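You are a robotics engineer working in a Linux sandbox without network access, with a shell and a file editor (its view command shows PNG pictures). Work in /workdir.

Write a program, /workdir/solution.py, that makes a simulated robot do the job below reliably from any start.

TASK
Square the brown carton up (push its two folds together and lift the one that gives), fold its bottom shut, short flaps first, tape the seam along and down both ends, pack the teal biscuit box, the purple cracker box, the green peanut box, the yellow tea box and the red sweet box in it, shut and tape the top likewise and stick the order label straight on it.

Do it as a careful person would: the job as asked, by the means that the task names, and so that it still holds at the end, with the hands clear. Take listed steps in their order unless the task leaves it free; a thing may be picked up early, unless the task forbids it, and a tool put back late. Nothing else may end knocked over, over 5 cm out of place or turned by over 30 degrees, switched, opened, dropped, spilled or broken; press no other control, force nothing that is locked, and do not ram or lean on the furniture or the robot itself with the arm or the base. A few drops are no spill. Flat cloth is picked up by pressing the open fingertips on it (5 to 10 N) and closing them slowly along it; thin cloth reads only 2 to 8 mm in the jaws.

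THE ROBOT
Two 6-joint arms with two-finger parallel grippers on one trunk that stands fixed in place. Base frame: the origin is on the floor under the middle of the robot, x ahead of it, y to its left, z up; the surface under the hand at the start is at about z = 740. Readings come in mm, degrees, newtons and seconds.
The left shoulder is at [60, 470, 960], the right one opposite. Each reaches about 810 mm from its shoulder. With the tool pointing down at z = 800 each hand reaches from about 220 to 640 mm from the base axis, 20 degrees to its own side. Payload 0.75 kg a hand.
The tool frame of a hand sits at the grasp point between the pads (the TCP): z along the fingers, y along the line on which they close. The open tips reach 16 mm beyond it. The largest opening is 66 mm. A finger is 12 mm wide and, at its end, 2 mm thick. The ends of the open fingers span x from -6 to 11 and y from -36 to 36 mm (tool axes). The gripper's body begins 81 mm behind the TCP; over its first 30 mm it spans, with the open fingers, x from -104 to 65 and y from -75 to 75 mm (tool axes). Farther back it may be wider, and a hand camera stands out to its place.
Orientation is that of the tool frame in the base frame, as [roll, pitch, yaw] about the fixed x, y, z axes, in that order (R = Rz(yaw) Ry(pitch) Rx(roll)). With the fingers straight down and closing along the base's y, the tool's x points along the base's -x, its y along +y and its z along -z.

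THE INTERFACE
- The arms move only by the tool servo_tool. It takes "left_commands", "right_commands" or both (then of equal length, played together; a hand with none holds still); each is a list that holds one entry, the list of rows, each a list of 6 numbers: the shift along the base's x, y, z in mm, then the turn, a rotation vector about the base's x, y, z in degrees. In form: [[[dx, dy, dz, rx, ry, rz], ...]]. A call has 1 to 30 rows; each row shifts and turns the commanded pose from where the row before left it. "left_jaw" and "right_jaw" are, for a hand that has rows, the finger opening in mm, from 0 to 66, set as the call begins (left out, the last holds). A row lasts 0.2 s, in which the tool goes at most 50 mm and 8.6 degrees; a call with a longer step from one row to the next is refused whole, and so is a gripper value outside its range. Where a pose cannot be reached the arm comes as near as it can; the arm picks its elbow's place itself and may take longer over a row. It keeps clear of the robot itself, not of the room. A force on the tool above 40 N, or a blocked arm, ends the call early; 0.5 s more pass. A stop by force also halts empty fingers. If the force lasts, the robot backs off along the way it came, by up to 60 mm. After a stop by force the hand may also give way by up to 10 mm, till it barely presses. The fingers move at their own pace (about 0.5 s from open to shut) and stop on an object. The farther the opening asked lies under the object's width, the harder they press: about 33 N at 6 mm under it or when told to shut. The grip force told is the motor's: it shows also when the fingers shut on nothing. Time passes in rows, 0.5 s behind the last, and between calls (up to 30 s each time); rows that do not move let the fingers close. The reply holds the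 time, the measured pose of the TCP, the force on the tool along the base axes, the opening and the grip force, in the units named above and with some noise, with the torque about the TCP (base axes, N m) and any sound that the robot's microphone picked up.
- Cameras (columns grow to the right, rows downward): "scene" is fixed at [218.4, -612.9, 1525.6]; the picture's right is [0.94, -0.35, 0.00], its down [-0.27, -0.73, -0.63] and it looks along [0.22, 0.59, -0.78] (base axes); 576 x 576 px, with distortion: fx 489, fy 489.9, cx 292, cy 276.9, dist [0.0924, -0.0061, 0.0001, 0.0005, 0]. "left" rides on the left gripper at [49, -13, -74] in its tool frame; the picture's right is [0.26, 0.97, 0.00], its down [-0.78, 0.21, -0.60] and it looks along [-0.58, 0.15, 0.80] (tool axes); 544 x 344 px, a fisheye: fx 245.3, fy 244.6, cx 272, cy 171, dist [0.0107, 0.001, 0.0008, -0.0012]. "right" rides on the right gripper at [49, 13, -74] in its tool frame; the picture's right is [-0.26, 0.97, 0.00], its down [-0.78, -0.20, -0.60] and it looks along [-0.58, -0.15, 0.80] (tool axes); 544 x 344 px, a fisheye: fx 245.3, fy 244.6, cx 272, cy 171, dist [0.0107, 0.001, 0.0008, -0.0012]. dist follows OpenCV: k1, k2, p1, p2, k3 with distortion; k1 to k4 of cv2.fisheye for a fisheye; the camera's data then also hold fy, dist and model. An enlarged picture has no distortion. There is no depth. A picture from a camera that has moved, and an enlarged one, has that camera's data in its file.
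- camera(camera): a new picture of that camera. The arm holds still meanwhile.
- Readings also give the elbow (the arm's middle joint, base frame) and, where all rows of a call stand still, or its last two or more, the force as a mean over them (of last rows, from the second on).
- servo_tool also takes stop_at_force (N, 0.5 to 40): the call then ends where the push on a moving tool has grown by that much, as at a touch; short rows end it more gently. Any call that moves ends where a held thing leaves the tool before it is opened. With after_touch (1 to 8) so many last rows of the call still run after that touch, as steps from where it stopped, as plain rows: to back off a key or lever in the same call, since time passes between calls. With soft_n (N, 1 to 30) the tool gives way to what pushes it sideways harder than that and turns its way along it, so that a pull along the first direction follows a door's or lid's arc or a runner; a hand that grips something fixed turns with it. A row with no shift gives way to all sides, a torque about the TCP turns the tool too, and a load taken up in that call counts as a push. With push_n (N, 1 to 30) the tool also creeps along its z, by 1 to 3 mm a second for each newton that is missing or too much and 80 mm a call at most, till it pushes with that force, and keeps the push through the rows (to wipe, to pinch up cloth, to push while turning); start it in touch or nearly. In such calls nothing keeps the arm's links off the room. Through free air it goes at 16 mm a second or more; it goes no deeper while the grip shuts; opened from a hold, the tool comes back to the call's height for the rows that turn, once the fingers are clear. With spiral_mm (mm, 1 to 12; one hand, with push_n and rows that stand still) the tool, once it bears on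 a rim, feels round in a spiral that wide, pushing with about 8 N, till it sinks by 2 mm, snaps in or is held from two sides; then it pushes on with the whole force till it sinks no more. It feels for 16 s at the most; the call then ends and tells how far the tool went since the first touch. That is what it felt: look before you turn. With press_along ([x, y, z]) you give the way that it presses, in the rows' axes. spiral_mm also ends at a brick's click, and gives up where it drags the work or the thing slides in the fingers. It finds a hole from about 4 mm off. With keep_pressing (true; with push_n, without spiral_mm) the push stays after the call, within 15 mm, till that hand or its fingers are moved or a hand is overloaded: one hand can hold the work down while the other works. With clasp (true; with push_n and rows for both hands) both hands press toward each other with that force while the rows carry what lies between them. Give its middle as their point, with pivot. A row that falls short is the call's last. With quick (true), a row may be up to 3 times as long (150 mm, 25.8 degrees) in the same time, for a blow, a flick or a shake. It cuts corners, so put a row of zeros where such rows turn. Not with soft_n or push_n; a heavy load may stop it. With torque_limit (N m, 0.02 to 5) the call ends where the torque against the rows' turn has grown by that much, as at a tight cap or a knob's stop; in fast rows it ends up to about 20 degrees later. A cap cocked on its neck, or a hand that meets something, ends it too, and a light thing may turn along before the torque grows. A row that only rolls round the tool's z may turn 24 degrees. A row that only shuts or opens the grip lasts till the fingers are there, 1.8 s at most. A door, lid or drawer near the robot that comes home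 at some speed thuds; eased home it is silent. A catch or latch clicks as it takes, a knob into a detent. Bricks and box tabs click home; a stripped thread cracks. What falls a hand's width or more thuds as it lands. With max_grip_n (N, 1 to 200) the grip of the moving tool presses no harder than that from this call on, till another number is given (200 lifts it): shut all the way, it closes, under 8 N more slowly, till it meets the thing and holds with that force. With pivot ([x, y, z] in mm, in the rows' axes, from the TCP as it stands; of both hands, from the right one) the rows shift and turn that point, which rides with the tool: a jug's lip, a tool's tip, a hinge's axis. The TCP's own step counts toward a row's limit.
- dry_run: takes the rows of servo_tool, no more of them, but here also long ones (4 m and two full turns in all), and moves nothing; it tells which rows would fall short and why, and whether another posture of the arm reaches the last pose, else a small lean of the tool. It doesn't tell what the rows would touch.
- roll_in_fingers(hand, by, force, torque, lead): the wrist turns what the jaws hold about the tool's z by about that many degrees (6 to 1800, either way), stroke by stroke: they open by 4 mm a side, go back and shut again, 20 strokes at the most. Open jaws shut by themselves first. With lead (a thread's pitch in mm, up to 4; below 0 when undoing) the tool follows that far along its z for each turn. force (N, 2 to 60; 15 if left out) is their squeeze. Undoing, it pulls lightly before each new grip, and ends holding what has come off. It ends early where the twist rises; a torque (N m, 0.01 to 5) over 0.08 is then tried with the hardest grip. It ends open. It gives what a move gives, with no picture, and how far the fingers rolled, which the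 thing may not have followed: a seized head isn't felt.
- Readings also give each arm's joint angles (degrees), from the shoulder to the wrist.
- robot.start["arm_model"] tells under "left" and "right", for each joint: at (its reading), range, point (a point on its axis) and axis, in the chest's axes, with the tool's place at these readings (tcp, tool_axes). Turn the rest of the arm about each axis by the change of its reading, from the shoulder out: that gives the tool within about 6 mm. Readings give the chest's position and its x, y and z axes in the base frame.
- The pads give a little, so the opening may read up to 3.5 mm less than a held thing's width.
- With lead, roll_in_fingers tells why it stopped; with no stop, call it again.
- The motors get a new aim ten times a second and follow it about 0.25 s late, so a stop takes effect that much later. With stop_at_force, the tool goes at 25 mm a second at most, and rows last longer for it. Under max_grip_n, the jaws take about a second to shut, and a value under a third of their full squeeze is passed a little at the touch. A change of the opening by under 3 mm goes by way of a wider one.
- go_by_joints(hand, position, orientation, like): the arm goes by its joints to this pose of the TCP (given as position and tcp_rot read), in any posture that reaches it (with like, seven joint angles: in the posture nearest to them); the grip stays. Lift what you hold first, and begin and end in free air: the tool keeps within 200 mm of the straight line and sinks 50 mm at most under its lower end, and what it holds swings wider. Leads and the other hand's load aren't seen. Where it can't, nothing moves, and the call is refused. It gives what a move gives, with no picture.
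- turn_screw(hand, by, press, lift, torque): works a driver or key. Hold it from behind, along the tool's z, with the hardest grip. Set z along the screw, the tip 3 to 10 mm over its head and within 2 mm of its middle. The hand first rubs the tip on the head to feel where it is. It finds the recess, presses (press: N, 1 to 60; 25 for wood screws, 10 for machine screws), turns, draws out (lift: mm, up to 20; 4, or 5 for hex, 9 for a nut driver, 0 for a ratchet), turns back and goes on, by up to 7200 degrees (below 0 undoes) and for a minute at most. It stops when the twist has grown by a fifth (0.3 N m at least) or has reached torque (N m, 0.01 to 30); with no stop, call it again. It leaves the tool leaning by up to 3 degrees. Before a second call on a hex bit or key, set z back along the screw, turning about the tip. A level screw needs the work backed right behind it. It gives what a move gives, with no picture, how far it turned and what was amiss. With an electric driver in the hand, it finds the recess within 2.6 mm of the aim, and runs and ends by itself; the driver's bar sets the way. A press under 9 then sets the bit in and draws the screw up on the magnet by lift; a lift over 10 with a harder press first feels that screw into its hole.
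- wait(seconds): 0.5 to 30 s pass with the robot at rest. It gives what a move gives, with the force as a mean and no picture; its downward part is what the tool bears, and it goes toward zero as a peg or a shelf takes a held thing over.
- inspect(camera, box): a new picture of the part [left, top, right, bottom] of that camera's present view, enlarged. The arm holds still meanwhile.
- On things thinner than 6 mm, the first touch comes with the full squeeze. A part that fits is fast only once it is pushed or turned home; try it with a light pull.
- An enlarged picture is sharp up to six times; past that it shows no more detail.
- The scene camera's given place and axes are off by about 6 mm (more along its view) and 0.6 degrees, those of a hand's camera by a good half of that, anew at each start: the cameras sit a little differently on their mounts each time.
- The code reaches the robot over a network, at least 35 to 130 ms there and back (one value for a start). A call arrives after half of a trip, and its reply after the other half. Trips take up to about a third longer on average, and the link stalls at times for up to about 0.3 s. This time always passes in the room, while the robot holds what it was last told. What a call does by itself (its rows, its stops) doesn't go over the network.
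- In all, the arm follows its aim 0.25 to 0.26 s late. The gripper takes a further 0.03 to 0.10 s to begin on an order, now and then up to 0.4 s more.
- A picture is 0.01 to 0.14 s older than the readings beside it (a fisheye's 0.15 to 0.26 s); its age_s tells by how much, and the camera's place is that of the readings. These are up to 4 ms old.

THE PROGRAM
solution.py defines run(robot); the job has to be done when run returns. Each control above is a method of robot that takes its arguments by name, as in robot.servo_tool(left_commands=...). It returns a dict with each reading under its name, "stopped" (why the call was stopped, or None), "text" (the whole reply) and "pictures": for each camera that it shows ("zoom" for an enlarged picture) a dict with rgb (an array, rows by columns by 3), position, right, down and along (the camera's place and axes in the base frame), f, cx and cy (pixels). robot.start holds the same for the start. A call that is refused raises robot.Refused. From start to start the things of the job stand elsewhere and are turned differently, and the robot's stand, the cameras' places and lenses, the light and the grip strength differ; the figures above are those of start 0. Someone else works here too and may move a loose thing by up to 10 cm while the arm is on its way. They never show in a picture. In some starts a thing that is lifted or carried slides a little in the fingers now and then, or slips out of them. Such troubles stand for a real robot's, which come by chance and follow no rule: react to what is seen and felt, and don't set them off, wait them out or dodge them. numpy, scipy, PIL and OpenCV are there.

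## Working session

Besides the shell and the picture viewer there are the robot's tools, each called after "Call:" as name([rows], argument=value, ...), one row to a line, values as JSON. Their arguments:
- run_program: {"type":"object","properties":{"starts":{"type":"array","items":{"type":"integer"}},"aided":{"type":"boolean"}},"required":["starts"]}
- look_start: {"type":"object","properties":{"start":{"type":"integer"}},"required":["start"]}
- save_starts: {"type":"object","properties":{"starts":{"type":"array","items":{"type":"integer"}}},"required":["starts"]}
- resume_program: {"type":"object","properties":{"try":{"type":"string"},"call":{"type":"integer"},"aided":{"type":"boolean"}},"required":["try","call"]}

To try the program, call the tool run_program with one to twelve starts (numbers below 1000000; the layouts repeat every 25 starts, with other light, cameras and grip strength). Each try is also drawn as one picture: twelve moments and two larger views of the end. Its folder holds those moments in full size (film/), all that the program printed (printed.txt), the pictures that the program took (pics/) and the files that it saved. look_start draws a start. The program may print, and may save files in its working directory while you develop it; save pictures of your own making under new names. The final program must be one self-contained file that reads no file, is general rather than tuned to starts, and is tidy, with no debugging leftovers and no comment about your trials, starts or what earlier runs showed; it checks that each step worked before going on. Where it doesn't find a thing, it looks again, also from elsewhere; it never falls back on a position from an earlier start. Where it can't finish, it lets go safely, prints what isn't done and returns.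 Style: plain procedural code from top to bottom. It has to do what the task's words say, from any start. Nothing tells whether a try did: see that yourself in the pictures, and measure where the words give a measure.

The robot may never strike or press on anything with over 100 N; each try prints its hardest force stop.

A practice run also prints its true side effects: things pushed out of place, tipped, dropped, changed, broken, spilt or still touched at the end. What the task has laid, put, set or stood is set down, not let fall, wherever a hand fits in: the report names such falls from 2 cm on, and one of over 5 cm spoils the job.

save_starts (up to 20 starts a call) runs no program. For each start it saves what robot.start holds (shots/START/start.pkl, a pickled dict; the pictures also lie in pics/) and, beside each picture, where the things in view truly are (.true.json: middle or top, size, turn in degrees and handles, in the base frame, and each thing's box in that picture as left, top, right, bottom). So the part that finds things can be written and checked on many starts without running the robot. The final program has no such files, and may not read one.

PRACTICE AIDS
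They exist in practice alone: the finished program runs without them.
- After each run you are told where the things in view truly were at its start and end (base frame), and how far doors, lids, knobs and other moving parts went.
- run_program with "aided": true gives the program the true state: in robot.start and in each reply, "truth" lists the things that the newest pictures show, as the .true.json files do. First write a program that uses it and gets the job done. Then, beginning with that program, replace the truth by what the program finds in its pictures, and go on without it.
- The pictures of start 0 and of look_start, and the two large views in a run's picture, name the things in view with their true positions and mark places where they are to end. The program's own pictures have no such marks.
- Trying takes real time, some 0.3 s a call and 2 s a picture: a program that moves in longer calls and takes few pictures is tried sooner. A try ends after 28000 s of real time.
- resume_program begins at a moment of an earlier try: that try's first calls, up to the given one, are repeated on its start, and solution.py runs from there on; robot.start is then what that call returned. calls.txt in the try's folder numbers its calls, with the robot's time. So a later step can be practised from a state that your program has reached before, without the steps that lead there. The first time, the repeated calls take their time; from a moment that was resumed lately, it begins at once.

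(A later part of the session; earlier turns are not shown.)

```bash
cd /workdir && cat src/80_pack.py src/85_label.py dev/stubs.py dev/tail.py dev/sol.py tools/build.py
```

```text
# ---------------------------------------------------------------- packing

GRIP_DEPTH, GRIP_INSET, PACK_TILT = 10, 15, 26
# The hand fits only into the middle of the carton, so each box is lowered there and pushes the one before it aside.
# Along the carton: where it is lowered, how far it pushes and where it stays.
PACKING = (("teal", -30, -30, -30), ("green", 29, -36, 34), ("yellow", -22, 37, 36), ("purple", -24, -24, -24), ("red", 0, 0, 0))


def box_grasp(name, turn, along, tilt, roll=0, depth=GRIP_DEPTH):
    """The tool pose in a box's frame."""
    return pose(R=rz(turn)) @ tip(vec(along, 0, BOXES[name][2] / 2 - depth), aim(0, tilt, roll))


def from_above(T, cost=0.0, **more):
    return option([shifted(T, UP * 55 - T[:3, 2] * 15), T], cost, **more)


def packing_grasps(name, T):
    grasps = [(box_grasp(name, turn, BOXES[name][0] / 2 - GRIP_INSET, tilt), tilt) for turn in (0, 180) for tilt in (14, 20, 26)]
    return [from_above(T @ grasp, (tilt - 14) / 3, grasp=grasp) for grasp, tilt in grasps]


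def jaw_for(name):
    return min(66, BOXES[name][1] + 20)


def holds_box(arm, name):
    return -5 < opening(arm) - BOXES[name][1] < 3


def pick_box(arm, name, options):
    """Grips the box in the best of these ways and lifts it. Tells whether the hand has it."""
    expected = S.boxes[name]
    best = approach(arm, options, jaw_for(name), f"the {name} box", [name])
    rise = best.way[0][:3, 3] - best.way[1][:3, 3]
    found = find_box(name)
    if norm(difference(expected, found) / (12, 12, 12, 6, 6, 6)) > 1:
        return False
    T = found @ best.grasp
    run_way(arm, [shifted(T, rise), shifted(T, UP * 20)])
    settle(arm)
    run_way(arm, T, speed=10)
    if (where(arm) - T)[2, 3] < 5:
        settle(arm)
        run_way(arm, goal(arm), 0, hold=3)
    mark("gripped")
    if holds_box(arm, name):
        S.grasp, to_tool = best.grasp, inverse(best.grasp)
        S.load[arm] = load_of([block(to_tool, BOXES[name])], 1, to_tool[:3, 3])
        run_way(arm, shifted(T, rise), speed=18)
        mark("lifted")
    if holds_box(arm, name):
        del S.room[name]
        return True
    S.load[arm] = EMPTY
    run_way(arm, goal(arm), 66, hold=2)
    run_way(arm, shifted(T, rise), speed=18)
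    return False


def put_box(arm, name, places):
    best = approach(arm, places, opening(arm), f"a place for the {name} box", least=-2)
    T = best.way[1]
    run_way(arm, shifted(T, UP * 12))
    settle(arm)
    run_way(arm, shifted(T, -UP), speed=8, hold=1)
    run_way(arm, goal(arm), jaw_for(name), hold=2)
    S.load[arm] = EMPTY
    run_way(arm, best.way[0], speed=20)
    note_box(name, T @ inverse(S.grasp))


def free_round(name, T):
    """How far the box would be from the other things on the table."""
    others = stacked([b for thing, blocks in S.room.items() if thing not in (name, "table") for b in blocks])
    return distances(surface([block(T, BOXES[name])], 25), others).min()


def packer_for(name, T, packers, least):
    """The arm that can grip a box lying so in the way that packing needs, if there is one."""
    ranked = [(best.score, arm) for arm in packers if (best := choose(arm, packing_grasps(name, T), jaw_for(name), [name, *ARMS], least=5))]
    return max(ranked)[1] if ranked and max(ranked)[0] > least else None


def handy_places(name, carrier, packers):
    """Places on the table from which the box can be packed, the likeliest first."""
    places = []
    for arm, x, y, swing in itertools.product(packers, range(345, 630, 35), range(-330, 340, 35), (0, -25, 25)):
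        reach = [norm((x, y) - SHOULDER[a][:2]) for a in (arm, carrier)]
        T = on_table(x, y, heading((x, y) - SHOULDER[arm][:2]) + swing, BOXES[name][2] / 2)
        if max(reach) < 690 and y < S.leftmost and (room := free_round(name, T)) > 20:
            places.append((sum(max(0, r - 540) for r in reach) + abs(swing) - 2 * min(room, 50), T))
    return (T for _, T in sorted(places, key=lambda place: place[0]) if packer_for(name, T, packers, 16))


def any_grasps(name, T):
    grasps = [(box_grasp(name, turn, along * BOXES[name][0], tilt, roll, 14), tilt / 15 + abs(along) * 4)
              for turn in (0, 180) for along in (0, -0.3) for tilt in (0, 18, 34, 48) for roll in (0, 180)]
    return [from_above(T @ grasp, cost, grasp=grasp) for grasp, cost in grasps]


def carry_nearer(name, packers):
    """Carries the box to a handy place, if a hand can grip it where it lies."""
    ranked = [(best.score, arm, best) for arm in ARMS for grasp in any_grasps(name, S.boxes[name])
              if (best := choose(arm, [grasp], jaw_for(name), [name, *ARMS], least=5))]
    places = {arm: list(itertools.islice(handy_places(name, arm, packers), 14)) for arm in {entry[1] for entry in ranked}}
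    for _, arm, grasp in sorted(ranked, key=lambda entry: -entry[0]):
        ends = [from_above(T @ pose(R=rz(turn)) @ grasp.grasp, k / 2) for k, T in enumerate(places[arm]) for turn in (0, 180)]
        end = choose(arm, ends, jaw_for(name), [name, *ARMS], least=8)
        if end:
            park(ARMS[arm == "left"])
            if pick_box(arm, name, [option(grasp.way, grasp=grasp.grasp)]):
                put_box(arm, name, [option(end.way)])
            return True
    return False


def drag_nearer(name):
    """Pulls a box that no hand can grip towards the nearer shoulder, with the spread fingertips on its top."""
    T, size = S.boxes[name], BOXES[name]
    arm = min(ARMS, key=lambda arm: norm(T[:3, 3] - SHOULDER[arm]))
    home, options = heading(SHOULDER[arm] - T[:3, 3]), []
    for way_off, distance, twist in itertools.product((0, -25, 25, -50, 50, -75, 75), (70, 110), (0, -25, 25, -50, 50)):
        step = np.r_[rz(home + way_off)[:, 0] * distance, 0, 0, twist]
        end = stepped(T, step)
        room = min(free_round(name, stepped(T, step * t)) for t in (0.25, 0.5, 0.75, 1))
        awkward = norm((end[:3, 3] - SHOULDER[arm])[:2]) - 90 * abs(cos(turn_of(end) - home))
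        for side, tilt in itertools.product((90, -90), (35, 45, 55)) if room > 6 else ():
            press = tip(vec(0, 0, size[2] / 2), aim(side, tilt))
            way = [shifted(T @ press, UP * 35), T @ press, end @ press, shifted(end @ press, UP * 45)]
            options.append(option(way, max(awkward - 560, 0) / 4 - min(room, 25) / 2 + abs(twist) / 12, press=press, step=step))
    park(ARMS[arm == "left"])
    best = approach(arm, options, min(size[0] - 30, 60), f"the {name} box", [name])
    T = find_box(name)
    run_way(arm, shifted(T @ best.press, UP * 12))
    settle(arm)
    end = stepped(T, best.step)
    run_way(arm, [T @ best.press, pressing(T @ best.press, -UP * 6)], speed=6, hold=1)
    mark("pressed")
    run_way(arm, pressing(end @ best.press, -UP * 6), speed=10, turn=4, hold=1)
    mark("dragged")
    run_way(arm, [end @ best.press, shifted(end @ best.press, UP * 45)], speed=15)
    note_box(name, end)


def take_box(name, packers):
    """Moves the box till an arm can pack it, picks it up, and returns that arm."""
    for _ in range(9):
        arm = packer_for(name, find_box(name), packers, 10)
        if arm:
            park(ARMS[arm == "left"])
            if pick_box(arm, name, packing_grasps(name, S.boxes[name])):
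                return arm
        elif not carry_nearer(name, packers):
            drag_nearer(name)
    raise Trouble(f"the {name} box could not be picked up")


def in_carton(carton, u, z):
    """The hand leans across the carton, so that its two cameras pass the long flaps."""
    return carton.pose @ tip(vec(u, -44, z), ry(-u / 5) @ aim(-90, PACK_TILT))


def packers_of(carton):
    way = [in_carton(carton, *place) for place in ((0, 260), (-37, 57), (37, 57))]
    return [arm for arm in ARMS if choose(arm, [option(way)], 50, ["carton", *ARMS])]


def pack_box(name, lowered, pushed, stays):
    arm = take_box(name, packers_of(find_carton()))
    carton = find_carton()
    floor = 49 if name == "red" else 8
    height = max(57, floor + 2 - apply(in_carton(standing(np.eye(4), 0), 0, 0), S.load[arm].points)[:, 2].min())
    way = [in_carton(carton, lowered, z) for z in (265, height + 45, height)]
    approach(arm, [option(way)], opening(arm), "the carton", ["carton"], least=-2)
    settle(arm, within=4)
    run_way(arm, way[1], speed=20)
    settle(arm)
    mark("in")
    run_way(arm, way[2], speed=8)
    mark("down")
    if pushed != lowered:
        run_way(arm, in_carton(carton, pushed, height), speed=8, hold=1)
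        mark("pushed")
        run_way(arm, in_carton(carton, stays, height), speed=12)
    run_way(arm, goal(arm), opening(arm) + 12, hold=2)
    S.load[arm] = EMPTY
    mark("released")
    run_way(arm, in_carton(carton, stays, 235), speed=25)


# ---------------------------------------------------------------- labelling

PINCH, LABEL_PITCH, LABEL_ASIDE = 13, 26, 34
FREE_LENGTH = LABEL[0] - PINCH


def pinch(T, along, above, roll):
    """The fingers close one above the other, pointing along the x of this frame."""
    return T @ tip(vec(along, 0, above), aim(0, 90 - LABEL_PITCH, roll))


def peeling_options(L):
    places = ((-45, 2), (0, 2), (-2, 18), (-18, 65), (-30, 110))
    return [option([pinch(L, PINCH - LABEL[0] / 2 + along, above, roll) for along, above in places], roll=roll) for roll in (90, -90)]


def label_place(carton):
    return carton.pose @ pose((0, LABEL_ASIDE, HEIGHT))


def laying_options(carton, roll):
    """The label's hanging end touches first; the fingers then swing down round that end."""
    arc = [(LABEL[0] / 2 - math.sqrt((FREE_LENGTH - 1.5) ** 2 - min(above, 64) ** 2), above) for above in (110, 72, 64, 48, 32, 20, 12)]
    return [option([pinch(label_place(carton), *place, roll) for place in arc + [(-70, 14), (-90, 60)]])]


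def dab(carton, along, above, tilt):
    return label_place(carton) @ tip(vec(along, 0, above), aim(180, tilt))


def dabbing_options(carton):
    places = ((0, 70), (0, 0), (48, 0), (-48, 0))
    return [option([dab(carton, *place, tilt) for place in places], abs(tilt - 42) / 4, tilt=tilt) for tilt in (34, 42, 50, 58)]


def fetch_label():
    roll = approach("right", peeling_options(S.label), 24, "the label", ["feeder"]).roll
    before, at, *away = next(o.way for o in peeling_options(find_label()) if o.roll == roll)
    run_way("right", before)
    settle("right")
    run_way("right", at, speed=10)
    settle("right")
    run_way("right", at, 0, hold=3)
    mark("pinched")
    run_way("right", away, speed=8)
    hanging = block(inverse(at) @ shifted(S.label, vec(0, 0, -30)), (100, 76, 64))
    S.load["right"] = load_of([hanging], 0, np.zeros(3))
    mark("peeled")
    return roll


def stick_label(roll):
    carton = find_carton()
    _, ready, *arc, out, away = approach("right", laying_options(carton, roll), 0, "the carton's top", ["carton"], least=-5).way
    run_way("right", ready)
    settle("right")
    mark("ready")
    run_way("right", arc, speed=5, hold=2)
    S.load["right"] = EMPTY
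    mark("laid")
    tilt = approach("left", dabbing_options(carton), 44, "the label", ["carton", "right"]).tilt

    def press(along):
        run_way("left", [dab(carton, along, 10, tilt), pressing(dab(carton, along, 0, tilt), -UP * 10)], speed=10, hold=2)

    press(0)
    mark("held")
    run_way("right", shifted(arc[-1], UP * 4), 8, hold=2)
    run_way("right", out, speed=5)
    mark("out")
    run_way("right", away)
    park("right")
    for before, along in itertools.pairwise((0, -17, -34, -50, 17, 34, 50)):
        run_way("left", dab(carton, before, 12, tilt), speed=15)
        press(along)
    run_way("left", dab(carton, 50, 70, tilt))
    mark("dabbed")


# ======== truth stubs
def mark(tag):
    if MOCK[0]: return
    W = S.carton.pose if 'carton' in vars(S) else np.eye(4)
    show(tag, [a for a in ARMS if norm(S.q[a] - PARK) > 1], W)
    if MARK: MARK[0](tag)
MARK = []
def refresh():
    if not MOCK[0]: call('inspect', camera='scene', box=[0, 0, 576, 576]) if False else None
def true_carton():
    K = carton_truth(); W = work(K); legs = LEGS if K[2, 0] < 0 else 0; end = 'bottom' if legs else 'top'; c = standing(W, legs)
    for k, v in TRUTH.items():
        if end + ' flap' in k:
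            p = apply(inverse(W), v['pivot']); c.flaps[(LEFT_END if p[0] > 0 else RIGHT_END) if abs(p[0]) > abs(p[1]) else (NEAR if p[1] > 0 else FAR)] = v['now']
    return c
def find_carton():
    if MOCK[0]: return S.carton
    kshow(); return note_carton(true_carton())
def true_box(name):
    t = next((v for k, v in TRUTH.items() if k.startswith(name) and k.endswith('box')), None)
    return t and pose(t['centre'], rz(t['yaw']))
def find_box(name):
    T = None if MOCK[0] else true_box(name)
    return S.boxes[name] if T is None else note_box(name, T)
def bshow():
    if MOCK[0]: return
    W = true_carton().pose
    print('   boxes', ' '.join(f"{k.split()[0]} {apply(inverse(W), v['centre']).round().astype(int)} y{wrap(v['yaw'] - turn_of(W) - 90, 180):.0f} t{v['tilt']}" for k, v in TRUTH.items() if k.endswith('box') and norm(apply(inverse(W), v['centre'])[:2]) < 130))
def stub_room(start):
    T = {}
    for f in glob.glob(f'/workdir/shots/{start % 25}/pics/*.true.json'):
        j = __import__('json').load(open(f)); T.update({t['name']: t for t in (j if isinstance(j, list) else j['things'])})
    S.room, S.boxes = furniture(), {}
    for k, t in T.items():
        if k.endswith('box'): note_box(k.split()[0], pose(t['centre'], rz(t['yaw'])))
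    t = T['order label']; note_label(pose(t['centre'], rz(t['yaw'] + 90)))
    return T
def mock_width(arm):
    p = apply(goal(arm), FINGERTIP)
    for name, blocks in S.room.items():
        if (name in BOXES or name == 'gun') and distances(p[None], stacked(blocks)).min() < -3: return 22 if name == 'gun' else BOXES[name][1] - 2
    return 0
def find_gun():
    t = None if MOCK[0] else TRUTH.get('red tape gun')
    return S.gun if t is None else note_gun(pose(t['centre'], rz(t['yaw'])))
def why(arm, options, jaw, ignore=(), load=EMPTY, n=8):
    other = ARMS[arm == 'left']; room = {**S.room, other: arm_blocks(other, S.q[other], opening(other))}; out = []
    for k, o in enumerate(options):
        best = None
        for q in solutions(arm, o.way[0]):
            path = follow(arm, q, o.way)
            if path and (best is None or ease(path) > ease(best)): best = path
        if best is None:
            out.append((-99, f'{k}: no path; reachable ' + ''.join('y' if solutions(arm, T) else 'n' for T in o.way))); continue
        P = np.array(best); c = {name: min(clearance(arm, q, stacked(b), jaw, load) for q in best) for name, b in room.items() if name not in ignore}
        out.append((ease(best), f"{k}: ease {ease(best):.0f} q {P.min(0).round().astype(int)}..{P.max(0).round().astype(int)} " + ' '.join(f'{a} {b:.0f}' for a, b in c.items() if b < 16)))
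    for e, t in sorted(out, key=lambda x: -x[0])[:n]: print('   ', t)
_approach = approach
def approach(arm, options, jaw, what, ignore=(), least=3):
    try: return _approach(arm, options, jaw, what, ignore, least)
    except Trouble as e:
        if 'cannot get at' in str(e): why(arm, options, jaw, ignore, S.load[arm])
        raise
def find_label():
    t = None if MOCK[0] else TRUTH.get('order label')
    return S.label if t is None else note_label(pose(t['centre'], rz(t['yaw'] + 90)))
def lshow():
    t = None if MOCK[0] else TRUTH.get('order label')
    if t: print('     label', apply(inverse(S.carton.pose), t['centre']), 'yaw', round(wrap(t['yaw'] + 90 - turn_of(S.carton.pose))), t['tilt'], t['foot_top_z'])


# ======== dev tail
import atexit, pickle, glob, copy, sys
np.set_printoptions(precision=1, suppress=True, linewidth=200)
LOG = []
TRUTH = {}
MOCK = [False]
_call = call
def snapshot(): return copy.deepcopy({k: v for k, v in vars(S).items() if k not in ('robot', 'views', 'bundle')})
def note(r):
    if 'truth' in r:
        TRUTH.clear(); TRUTH.update({t['name'].replace('brown carton ', ''): t for t in r['truth']})
def call(name, **kw):
    r = _call(name, **kw); note(r); LOG.append((name, kw, r, snapshot()))
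    if r.get('stopped'): print(f'  [{len(LOG)}] STOP', r['stopped'])
    return r
def save_log():
    if not MOCK[0] and hasattr(S, 'robot'): pickle.dump((FIRST[0] or S.robot.start, LOG), open('log2.pkl', 'wb'))
FIRST = [None]
atexit.register(save_log)
def resume(robot, run, n):
    st, log = pickle.load(open(logfile(run), 'rb'))
    FIRST[0] = st; LOG[:] = log[:n]; vars(S).update(copy.deepcopy(log[n - 1][3])); S.robot = robot
    for e in LOG: note(e[2])
    vars(S).setdefault('load', dict.fromkeys(ARMS, EMPTY))
    if log[n - 1][2].get('stopped'):
        for a in ARMS:
            if a + '_commands' in log[n - 1][1]: restart_from_reading(a)
    if MOCK[0]: robot.sync(S, LOG)
def show(tag='', arms=ARMS, W=np.eye(4)):
    if MOCK[0]: return
    o = f"[{len(LOG)}] {tag}"
    for a in arms:
        T = where(a); Wi = inverse(W); p = apply(Wi, apply(T, FINGERTIP)); g = apply(Wi, apply(goal(a), FINGERTIP))
        o += f" |{a[0].upper()} {p.round().astype(int)} e{(p - g).round().astype(int)} r{norm(difference(goal(a), T)[3:]):.0f} F{(Wi[:3, :3] @ felt(a)).round().astype(int)} w{opening(a):.0f}"
    for l in S.reading['text'].split('\n'):
        if not l.startswith(('time_s', 'left_', 'right_', 'chest', 'left joints', 'right joints', 'stops so far', 'stopped')) and l.strip(): o += ' >>' + l[:160]
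    print(o)

def logfile(run, name='log2.pkl'): return (glob.glob(f'/workdir/runs/{run}/{name}') or sorted(glob.glob(f'/workdir/runs/{run}*/{name}')))[0]
def resume_old(robot, run, n):
    st, log = pickle.load(open(logfile(run, 'log.pkl'), 'rb'))
    vars(S).update(pickle.load(open(logfile('044_start2'), 'rb'))[1][-1][3]); S.robot = robot; FIRST[0] = st
    for name, kw, r, cmd in log[:n]:
        note(r)
        if 'left_position' in r: S.reading = r
    for a in ARMS: restart_from_reading(a)
    S.command = {a: log[n - 1][3][a].copy() for a in ARMS}
    LOG[:] = [(name, kw, r, snapshot()) for name, kw, r, cmd in log[:n]]
    if MOCK[0]: robot.sync(S, LOG)
KP = {'brown carton': (0, 0, -76.75), 'back wall': (0, 0, 76.75), 'left wall': (0, 111.75, 0), 'right wall': (0, -111.75, 0)}
for _e, _s in (('bottom', -1), ('top', 1)):
    KP.update({f'front {_e} flap': (_s * 55.5, 0, -76.75), f'back {_e} flap': (_s * 55.5, 0, 76.75), f'left {_e} flap': (_s * 51.5, 111.75, 0), f'right {_e} flap': (_s * 51.5, -111.75, 0)})
def carton_truth():
    """x: towards the top end, y: towards the left wall, z: towards the back wall"""
    a = np.array([KP[k] for k in TRUTH if k in KP], float); b = np.array([v['pivot'] if 'flap' in k else v['centre'] for k, v in TRUTH.items() if k in KP], float)
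    R = Rotation.align_vectors(b - b.mean(0), a - a.mean(0))[0].as_matrix()
    return pose(b.mean(0) - R @ a.mean(0), R)
def work(K):
    u = K[:3, 1] * vec(1, 1, 0); u = unit(u if u[1] > 0 else -u)
    return pose(vec(K[0, 3], K[1, 3], 740), rz(heading(u)))
def kshow():
    K = carton_truth()
    if not MOCK[0]:
        print(f'  K{len(LOG)}', K[:3, 3].round(), 'up', round(-K[2, 0], 2), 'h', round(heading(K[:3, 1])), ' '.join(f"{''.join(w[0] for w in k.split()) if 'wall' in k else k.split()[0][:2]+k.split()[1][0].upper()}={v['now']:.0f}" for k, v in sorted(TRUTH.items()) if 'now' in v and ('wall' in k and k[0] == 'b' or 'flap' in k and abs(v['now']) > 2.5)))
    return K
SCENE = []
def zoom(p, size=400):
    if not SCENE:
        st = FIRST[0] or S.robot.start; SCENE.append(as_view('scene', st['pictures']['scene']))
    v = SCENE[0]; v.pose = stepped(v.given, S.scene_error)
    uv = project(v, p); h = min(size / 2 * v.focal[0] / norm(np.asarray(p) - v.pose[:3, 3]), 287)
    u, w = np.clip(uv, h, 576 - h)
    return as_view('scene', call('inspect', camera='scene', box=[int(u - h), int(w - h), int(u + h), int(w + h)])['pictures']['zoom'])
_spell = spell_out
def spell_out(starts, paths, speed, turn):
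    rows = _spell(starts, paths, speed, turn)
    for a in rows if MOCK[0] and 'room' in vars(S) and not QUIET[0] else ():
        o = ''; other = ARMS[a == 'left']
        for name, blocks in {**S.room, **({} if other in rows else {other: arm_blocks(other, S.q[other], opening(other))})}.items():
            st = stacked(blocks); c = min(clearance(a, r[0], st, opening(a), S.load[a]) for r in rows[a])
            if c < 8 and not (name == 'carton' and c > -1.9 and c < 8 and any(norm(r[1]) for r in rows[a])): o += f' {name} {c:.0f}'
        if o: print(f'   call {len(LOG) + 1} {a}:{o}')
    return rows
QUIET = [False]
def gun_truth():
    t = TRUTH['red tape gun']; c = vec(*t['centre']); v = c - vec(*t['handles'][0]); y = where('right')[:3, 1]
    if 'grasp' in vars(S): y = y * np.sign(S.grasp[1, 1])
    x = unit(v - y * (v @ y))
    return pose(c, np.column_stack([x, y, np.cross(x, y)]))
def gshow():
    if MOCK[0] or 'red tape gun' not in TRUTH: return S.grasp
    G = inverse(gun_truth()) @ where('right'); print('  tool in gun', G[:3, 3], 'beta', round(heading((-G[2, 2], G[0, 2]))), {k: v for k, v in TRUTH['red tape gun'].items() if k in ('yaw', 'tilt')}); return G
"""from sol import * : the program's functions for offline work"""
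import glob as _g
for _f in sorted(_g.glob('/workdir/src/*.py'))+['/workdir/dev/tail.py','/workdir/dev/stubs.py']: exec(compile(open(_f).read(),_f,'exec'))
MOCK[0]=True
from PIL import Image
import json,time
def put(ims,cols=1,name='/workdir/view/m.png',scale=1):
    h=max(i.shape[0] for i in ims);w=max(i.shape[1] for i in ims);R=(len(ims)+cols-1)//cols
    M=np.zeros((h*R,w*cols,3),np.uint8)
    for k,i in enumerate(ims):
        if i.ndim==2: i=np.dstack([i]*3)
        M[k//cols*h:k//cols*h+i.shape[0],k%cols*w:k%cols*w+i.shape[1]]=i
    if scale!=1: M=cv2.resize(M,None,fx=scale,fy=scale,interpolation=cv2.INTER_AREA)
    Image.fromarray(M).save(name)
def getlog(run): return pickle.load(open(logfile(run),'rb'))
def logviews(log,final=None):
    """views of all pictures in a log; final = state whose calibration to use"""
    V=[]
    for n,(name,kw,r,st) in enumerate(log):
        if name in('camera','inspect'):
            vars(S).update(copy.deepcopy(st))
            if final: vars(S).update({k:copy.deepcopy(final[k]) for k in('offset','mount','scene_error')})
            v=as_view(kw['camera'],r['pictures'][kw['camera'] if name=='camera' else 'zoom']);v.n=n+1;v.truth=r.get('truth');v.state=st;V.append(v)
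    return V
"""build.py [exp file]: solution.py = src/* (+ dev tail + experiment)"""
import sys,glob
src=''.join(open(f).read() for f in sorted(glob.glob('/workdir/src/*.py')))
if len(sys.argv)>1: src+=open('/workdir/dev/tail.py').read()+open('/workdir/dev/stubs.py').read()+'\n\n'+open(sys.argv[1]).read()
open('/workdir/solution.py','w').write(src)
```

```bash
cd /workdir; ls exp tools runs; cat tools/mock2.py tools/layouts.py
```

```text
exp:
common.py
flip1.py
gun1.py
handpic.py
label1.py
label2.py
long1.py
pack1.py
survey.py
tape1.py
tape2.py
tape3.py
tape4.py
tape5.py
tape6.py
tape7.py
top1.py
top2.py
top3.py

runs:
003_start2
004_start2
005_start1
005_start3
006_start2
007_start2
008_start2
009_start2
010_start2
011_start2
012_start2
013_start2
014_start2
015_start2
016_start2
017_start2
018_start2
019_start2
020_start2
021_start2
022_start2
023_start2
024_start2
025_start2
026_start2
027_start2
028_start2
029_start2
030_start2
031_start2
032_start2
033_start2
034_start2
035_start2
036_start2
037_start2
038_start2
039_start2
040_start2
041_start2
042_start2
043_start2
043_start9
044_start11
044_start2
044_start20
044_start3
045_start2
046_start2
047_start2
048_start2
049_start2
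050_start2
051_start2
052_start2
053_start2
054_start3
055_start2
056_start2
057_start2
058_start2
059_start2
060_start2
061_start2
062_start2
063_start2
064_start2
065_start2
066_start2

tools:
build.py
last.py
layouts.py
mock.py
mock2.py
montage.py
roller.py
trace.py
"""runs solution.py against a kinematic stand-in"""
import sys,os,copy,pickle;import numpy as np;os.chdir('/tmp')
g={};exec(compile(open('/workdir/solution.py').read(),'/workdir/solution.py','exec'),g);g['MOCK'][0]=True
from types import SimpleNamespace;G=SimpleNamespace(**g);S=G.S
class Robot:
    def __init__(s):
        s.start=pickle.load(open(f'/workdir/shots/{sys.argv[1] if len(sys.argv)>1 else 2}/start.pkl','rb'));s.r=s.start;s.t=0;s.n=0;s.pics=dict(s.start['pictures'])
        s.q={a:np.delete(np.array(s.r[a+'_joint angles']),2) for a in G.ARMS};s.cmd={a:G.forward(a,s.q[a]) for a in G.ARMS};s.jaw={a:66 for a in G.ARMS}
    def sync(s,S,log):
        s.r=S.reading;s.cmd=copy.deepcopy(S.command);s.q={a:G.nearest(a,s.cmd[a],S.q[a]) for a in G.ARMS};s.n=len(log);s.jaw={a:s.r[a+'_gripper_width'] for a in G.ARMS}
    def reply(s):
        r={k:v for k,v in s.r.items() if k not in('truth','pictures')};r['stopped']=None;r['text']='';r['time_s']=round(s.t,1);r['pictures']={}
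        for a in G.ARMS:
            q=S.q[a]-S.offset[a];T=G.forward(a,q)
            r[a+'_position']=list(T[:3,3]);r[a+'_tcp_rot']=list(G.Rotation.from_matrix(T[:3,:3]).as_euler('xyz',degrees=True));r[a+'_joint angles']=list(np.insert(q,2,0));r[a+'_gripper_width']=s.jaw[a]
        return r
    def servo_tool(s,**k):
        s.n+=1;seq={a:[s.q[a]] for a in G.ARMS}
        for a in G.ARMS:
            s.jaw[a]=k.get(a+'_jaw',s.jaw[a]) if k.get(a+'_jaw')!=0 else g['mock_width'](a);rows=k.get(a+'_commands',[[]])[0];worst=99;q5=99;jump=0
            for w in rows:
                assert np.linalg.norm(w[:3])<=50 and np.linalg.norm(w[3:])<=8.6
                s.cmd[a]=G.stepped(s.cmd[a],np.array(w));q=G.nearest(a,s.cmd[a],s.q[a])
                if q is None: worst=-99;continue
                jump=max(jump,np.abs(q-s.q[a]).max());s.q[a]=q;worst=min(worst,G.margin(q));q5=min(q5,abs(q[4]));seq[a].append(q)
            if rows: n=len(rows)
            if worst<2 or jump>20: print(f'!! call {s.n} {a} margin {worst:.0f} q5 {q5:.0f} jump {jump:.0f}',s.q[a],s.cmd[a][:3,3])
        s.t+=.2*n+.6
        if 'check_rows' in g: g['check_rows'](s.n,seq,s.jaw)
        return s.reply()
    def go_by_joints(s,hand,position,orientation,like):
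        s.n+=1;s.cmd[hand]=G.pose(position,G.Rotation.from_euler('xyz',orientation,degrees=True).as_matrix());s.q[hand]=G.nearest(hand,s.cmd[hand],s.q[hand]);return s.reply()
    def wait(s,seconds): s.n+=1;s.t+=seconds;return s.reply()
    def camera(s,camera,**k): s.n+=1;return {'pictures':{camera:s.pics[camera],'zoom':s.pics[camera]},'stopped':None,'text':''}
    inspect=camera
R=Robot();g['run'](R);print('mock ok, time',round(R.t),'calls',R.n)
import sys;sys.path.insert(0,'/workdir/dev')
from lib import *
import glob
def truth(n):
    T={}
    for f in glob.glob(f'/workdir/shots/{n}/pics/*.true.json'):
        for t in json.load(open(f))['things']: T[t['name']]=t
    return T
if __name__=='__main__':
  for n in range(25):
    T=truth(n);o=f'{n:2d} '
    c=T.get('brown carton')
    if c:
        a=np.radians(c['yaw']);m=A(*c['centre'][:2])+75*A(np.cos(a),np.sin(a));o+=f"C({m[0]:.0f},{m[1]:.0f},{c['yaw']+90:.0f}) "
    for k,s in (('teal biscuit box','T'),('purple cracker box','P'),('green peanut box','G'),('yellow tea box','Y'),('red sweet box','R'),('order label','L'),('red tape gun','gun')):
        t=T.get(k);o+=f"{s}({t['centre'][0]:.0f},{t['centre'][1]:.0f},{t['yaw']:.0f}) " if t else s+'? '
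    st=pickle.load(open(f'/workdir/shots/{n}/start.pkl','rb'));o+=f"cam{st['pictures']['scene']['position'][1]:.0f}"
    print(o,[k for k in T if not any(w in k for w in('carton','box','label','gun'))])
```

```bash
cd /workdir && ls runs/028_start2 && for r in 021 028 030 032; do echo "== $r"; f=$(ls runs/${r}_start2/*.py 2>/dev/null | head -1); [ -n "$f" ] && awk '/^def run/{p=1} p' $f; done; python3 tools/layouts.py
```

```text
calls.txt
film
film.png
log.pkl
pics
printed.txt
solution.py
== 021
def run(robot):
    d=resume(robot,'010',20)
    def C(th,yB,r=150): t=np.radians(th);return A(434,yB-r*np.cos(t),745+r*np.sin(t))
    def at(c,R,back=12): return pose(c-R@A(-8,0,16-back),R)
    for th,f,tl,tr in ((30,10,12,5),(40,7,20,0),(50,5,28,-8),(60,4,35,-16),(70,4,40,-22),(82,3,40,-25)):
        yB=-205+150*np.cos(np.radians(th));yA=yB+220
        d.path(left=push('left',tip(A(436,yA+5,742),aim(-75,tl)),A(0,-f,-4)),right=push('right',at(C(th,yB),aim(80,tr)),A(0,f,-f*th/60)),v=8,hold=1,tag=th if th in(60,82) else None);d.carton();d.save()
        if wall(d)<th-17: d.zoom(A(434,-25,800),500);return
    R=aim(80,-25)
    d.path(right=push('right',at(C(88,yB),R),A(0,3,-14)),v=8,hold=1,tag='press');d.carton()
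    d.zoom(A(434,-75,820),500);d.save()
    d.path(left=[tip(A(400,130,800),aim(-60,40)),tip(A(350,330,950),aim(-60,20))]);d.carton()
    for th in (100,115,130,145,160,172):
        d.path(right=push('right',at(C(th,yB),R),A(0,1,-12)),v=12,hold=1,tag=th if th in(115,172) else None);d.carton()
        if wall(d)<th-25: d.zoom(A(434,-25,800),500);return
    d.zoom(A(434,-25,800),500);d.save()
    for th in (150,130,110,90):
        d.path(right=at(C(th,yB),R,5),v=15);d.carton()
    d.path(right=at(C(90,yB)+A(0,-40,60),R));d.carton()
    d.call('wait',seconds=5);d.zoom(A(434,-25,800),500);d.carton()
    d.save()
== 028
def run(robot):
    d=resume(robot,'021',28)
    def C(th,yB,r=152): t=np.radians(th);return A(436,yB-r*np.cos(t),745+r*np.sin(t))
    def at(c,R,back=12): return pose(c-R@A(-8,0,16-back),R)
    d.path(left=[tip(A(400,130,800),aim(-60,40)),tip(A(350,330,950),aim(-60,20))]);d.carton()
    for th,yB,tx in ((100,-175,0),(112,-180,8),(124,-185,16),(135,-190,20),(142,-195,20)):
        d.path(right=push('right',at(C(th,yB),ry(-tx)@aim(85,-27)),A(0,1,-10)),v=12,w=3,hold=1,tag=th if th>130 else None);d.carton()
        if wall(d)<th-25: d.zoom(A(434,-25,800),500);return
    d.call('wait',seconds=8);d.carton()
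    for th,yB,tx in ((120,-195,15),(100,-195,10),(85,-195,10)):
        d.path(right=at(C(th,yB),ry(-tx)@aim(85,-25),8),v=12);d.carton()
    d.path(right=at(C(85,yB)+A(-30,-90,70),aim(70,0)));d.carton()
    d.call('wait',seconds=3);d.zoom(A(434,-75,800),500);d.carton()
== 030
def run(robot):
    d=resume(robot,'028',41)
    K=kshow(d)
    al=20
    G=pose(A(-108,-15,76.75),frame(A(np.cos(np.radians(al)),np.sin(np.radians(al)),0),y=A(0,0,-1)))
    def hand(K,b): return K@about(A(-108,0,76.75),ry(b))@G
    T0=hand(K,15);Tp=T0@pose((0,0,-60))
    q=joints(d.r,'right');q1=ik('right',shift(Tp,(0,0,40)));print(q,q1)
    d.path(right=jpath('right',q,q1,8)+[Tp],rj=50,tag='pre')
    d.path(right=T0,v=20,hold=1,tag='in');d.pic('right');d.zoom(K[:3,3],450)
    d.jaw('right',0,tag='shut');kshow(d)
    Kf=pose(A(385,-140,871.5),rz(45)@ry(90));T1=hand(Kf,0)
    for f,l in ((.2,50),(.5,70),(.8,60),(1,40),(1,15),(1,0),(1,-8)):
        d.path(right=shift(interp(T0,T1,f),(0,0,l)),v=15,w=5,tag=f);kshow(d)
        if f==.5 or l==40: d.zoom(A(420,-80,860),450)
    d.jaw('right',40,tag='open');kshow(d)
    d.rel('right',(0,0,40),tag='up');d.zoom(A(420,-80,860),450);kshow(d)
== 032
def run(robot):
    d=resume(robot,'030',46)
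    K=kshow(d)
    T0=d.cmd['right'];G=inv(K)@T0
    Kf=pose(A(400,-120,871.5),rz(45)@ry(90))
    G1=about(A(-108,0,76.75),ry(-18))@G
    Ts=[]
    for ph,yaw,f,xy in ((0,-3,0,None),(20,5,.5,(325,-85)),(40,15,1,(340,-110)),(60,30,1,(370,-110)),(75,40,1,(410,-95)),(90,45,1,None)):
        s,c=sc(ph);Kk=pose(A(0,0,740+131.5*s+78.5*c+22),rz(yaw)@ry(ph));T=Kk@interp(G,G1,f)
        T[:2,3]=xy if xy else (T0[:2,3] if ph==0 else (Kf@G1)[:2,3]);Ts.append(T)
    print(track('right',joints(d.r,'right'),Ts)[1:])
    for i,T in enumerate(Ts):
        d.path(right=T,v=15,w=5);kshow(d)
    d.path(right=Kf@G1,v=6,tag='down');kshow(d)
    d.jaw('right',40);kshow(d)
    d.rel('right',(-15,-15,50),tag='up');K=kshow(d);d.zoom(A(420,-80,860),450)
    if K[2,0]>-.99: return
    W=work(K);h=heading(W[:3,0])
    RL=aim(h+180,25);RR=aim(h,20,180)
    def at(ph,s=48,off=0):
        a,b=sc(ph);u=111.75-s*a+(2+off)*b;z=183+s*b+(2+off)*a
        return tip(ap(W,(u,0,z)),RL),tip(ap(W,(-u,0,z)),RR)
    L,R=at(0,off=35)
    R1=shift(R,(0,0,70));L1=shift(L,(0,0,70))
    print(ik('left',L1),ik('right',R1),joints(d.r,'right'))
    d.path(right=jpath('right',joints(d.r,'right'),ik('right',R1),7),rj=0)
    d.path(left=L1,lj=0);d.path(left=L,right=R,tag='beside');kshow(d)
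    for ph in (0,20,40,60,80,100,120,135):
        L,R=at(ph);d.path(left=L,right=R,v=10,tag=ph if ph in(40,100,135) else None);kshow(d)
    d.zoom(A(420,-80,920),400)
    d.path(left=shift(L,(0,0,30)),right=shift(R,(0,0,30)),v=10);kshow(d)
    d.path(left=shift(L,(0,0,130)),right=shift(R,(0,0,130)),v=20);kshow(d);d.zoom(A(420,-80,920),400)
 0 T(352,155,19) P(529,162,99) G(664,102,141) Y(649,-109,5) R(580,-25,99) L(644,-261,-85) gun? cam-613 []
 1 C(413,-286,-5) T(369,-20,25) P(334,86,175) G(510,-49,5) Y(657,-172,141) R(533,33,83) L(638,-373,-99) gun? cam-825 []
 2 C(434,-25,0) T(359,225,2) P(319,326,175) G(509,253,-135) Y(667,123,96) R(606,313,-93) L(649,-145,-90) gun? cam458 []
 3 T(356,-28,18) P(362,61,-8) G(672,-112,-117) Y(564,-43,-19) R(552,37,2) L(630,-308,-77) gun(551,-589,-5) cam-1153 []
 4 C(434,25,0) T(359,275,2) P(364,355,-2) G(639,344,-152) Y(481,369,-87) R(689,211,157) L(649,-95,-90) gun(473,-266,2) cam544 []
 5 C(383,-106,-10) T(389,160,6) P(345,254,7) G(648,76,-133) Y(648,248,-89) R(528,206,63) L(629,-179,-106) gun? cam-602 []
 6 T(393,70,-13) P(328,170,4) G(627,-53,126) Y(592,155,-180) R(543,64,-89) L(630,-317,-87) gun? cam-565 []
 7 C(418,-88,4) T(335,173,-3) P(362,275,-2) G(498,191,152) Y(671,126,123) R(597,271,-180) L(622,-222,-89) gun? cam-607 []
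 8 T(464,193,-23) P(323,226,-56) G(581,68,-159) Y(635,245,123) R(586,-61,-78) L(637,-191,-85) gun? cam-652 []
 9 C(407,-25,7) T(353,225,-7) P(343,319,6) G(630,161,37) Y(490,261,147) R(606,283,104) L(639,-126,-88) gun? cam-579 []
10 C(426,-36,-6) T(469,217,171) P(397,302,12) G(693,186,-75) Y(591,227,100) R(668,325,143) L(633,-108,-98) gun? cam-570 []
11 C(370,-229,17) T(579,72,140) P(319,36,12) G(425,104,97) Y(612,-44,-84) R(576,-176,-95) L(585,-325,-91) gun(424,-522,14) cam732 []
12 C(361,-142,-1) T(362,116,13) P(422,207,167) G(627,143,106) Y(529,117,-172) R(556,-36,-58) L(616,-258,-90) gun? cam362 []
13 C(420,-234,1) T(435,18,0) P(403,111,-15) G(631,95,-106) Y(668,-180,-98) R(536,52,-91) L(626,-325,-97) gun? cam780 []
14 T(354,167,-3) P(379,253,11) G(602,85,175) Y(520,167,166) R(653,234,-80) L(619,-205,-97) gun? cam-504 []
15 T(457,67,92) P(316,122,-16) G(604,-235,168) Y(613,-31,-46) R(563,96,-36) L(565,-354,-92) gun? cam-817 []
16 C(374,-82,2) T(328,166,-4) P(336,263,1) G(578,98,-130) Y(555,230,33) R(694,200,122) L(640,-134,-93) gun? cam967 []
17 C(442,-221,3) T(351,69,5) P(324,168,4) G(540,26,15) Y(672,147,80) R(564,116,43) L(627,-228,-97) gun? cam-801 []
18 C(403,-179,5) T(491,66,-167) P(349,131,-76) G(626,-112,-84) Y(490,165,-5) R(650,136,30) L(634,-298,-85) gun? cam-579 []
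19 C(475,-162,-3) T(411,126,-3) P(399,203,3) G(538,171,-10) Y(681,170,80) R(621,71,-33) L(683,-130,-103) gun? cam-620 []
20 C(429,-68,17) T(365,171,0) P(330,254,16) G(532,234,44) Y(677,227,30) R(600,54,-101) L(633,-195,-83) gun? cam703 []
21 C(434,-25,0) T(359,225,2) P(364,305,-2) G(668,220,57) Y(504,305,2) R(667,115,4) L(649,-145,-90) gun? cam1001 []
22 C(382,-10,4) T(378,231,-5) P(378,304,4) G(512,245,8) Y(625,290,-154) R(668,145,130) L(618,-134,-91) gun? cam798 []
23 C(434,-175,0) T(359,75,2) P(364,155,-2) G(628,-102,165) Y(481,104,106) R(574,81,153) L(649,-295,-90) gun? cam532 []
24 C(390,-89,20) T(341,154,7) P(356,260,-9) G(518,176,12) Y(475,263,-90) R(567,47,31) L(634,-106,-97) gun? cam-683 []
```

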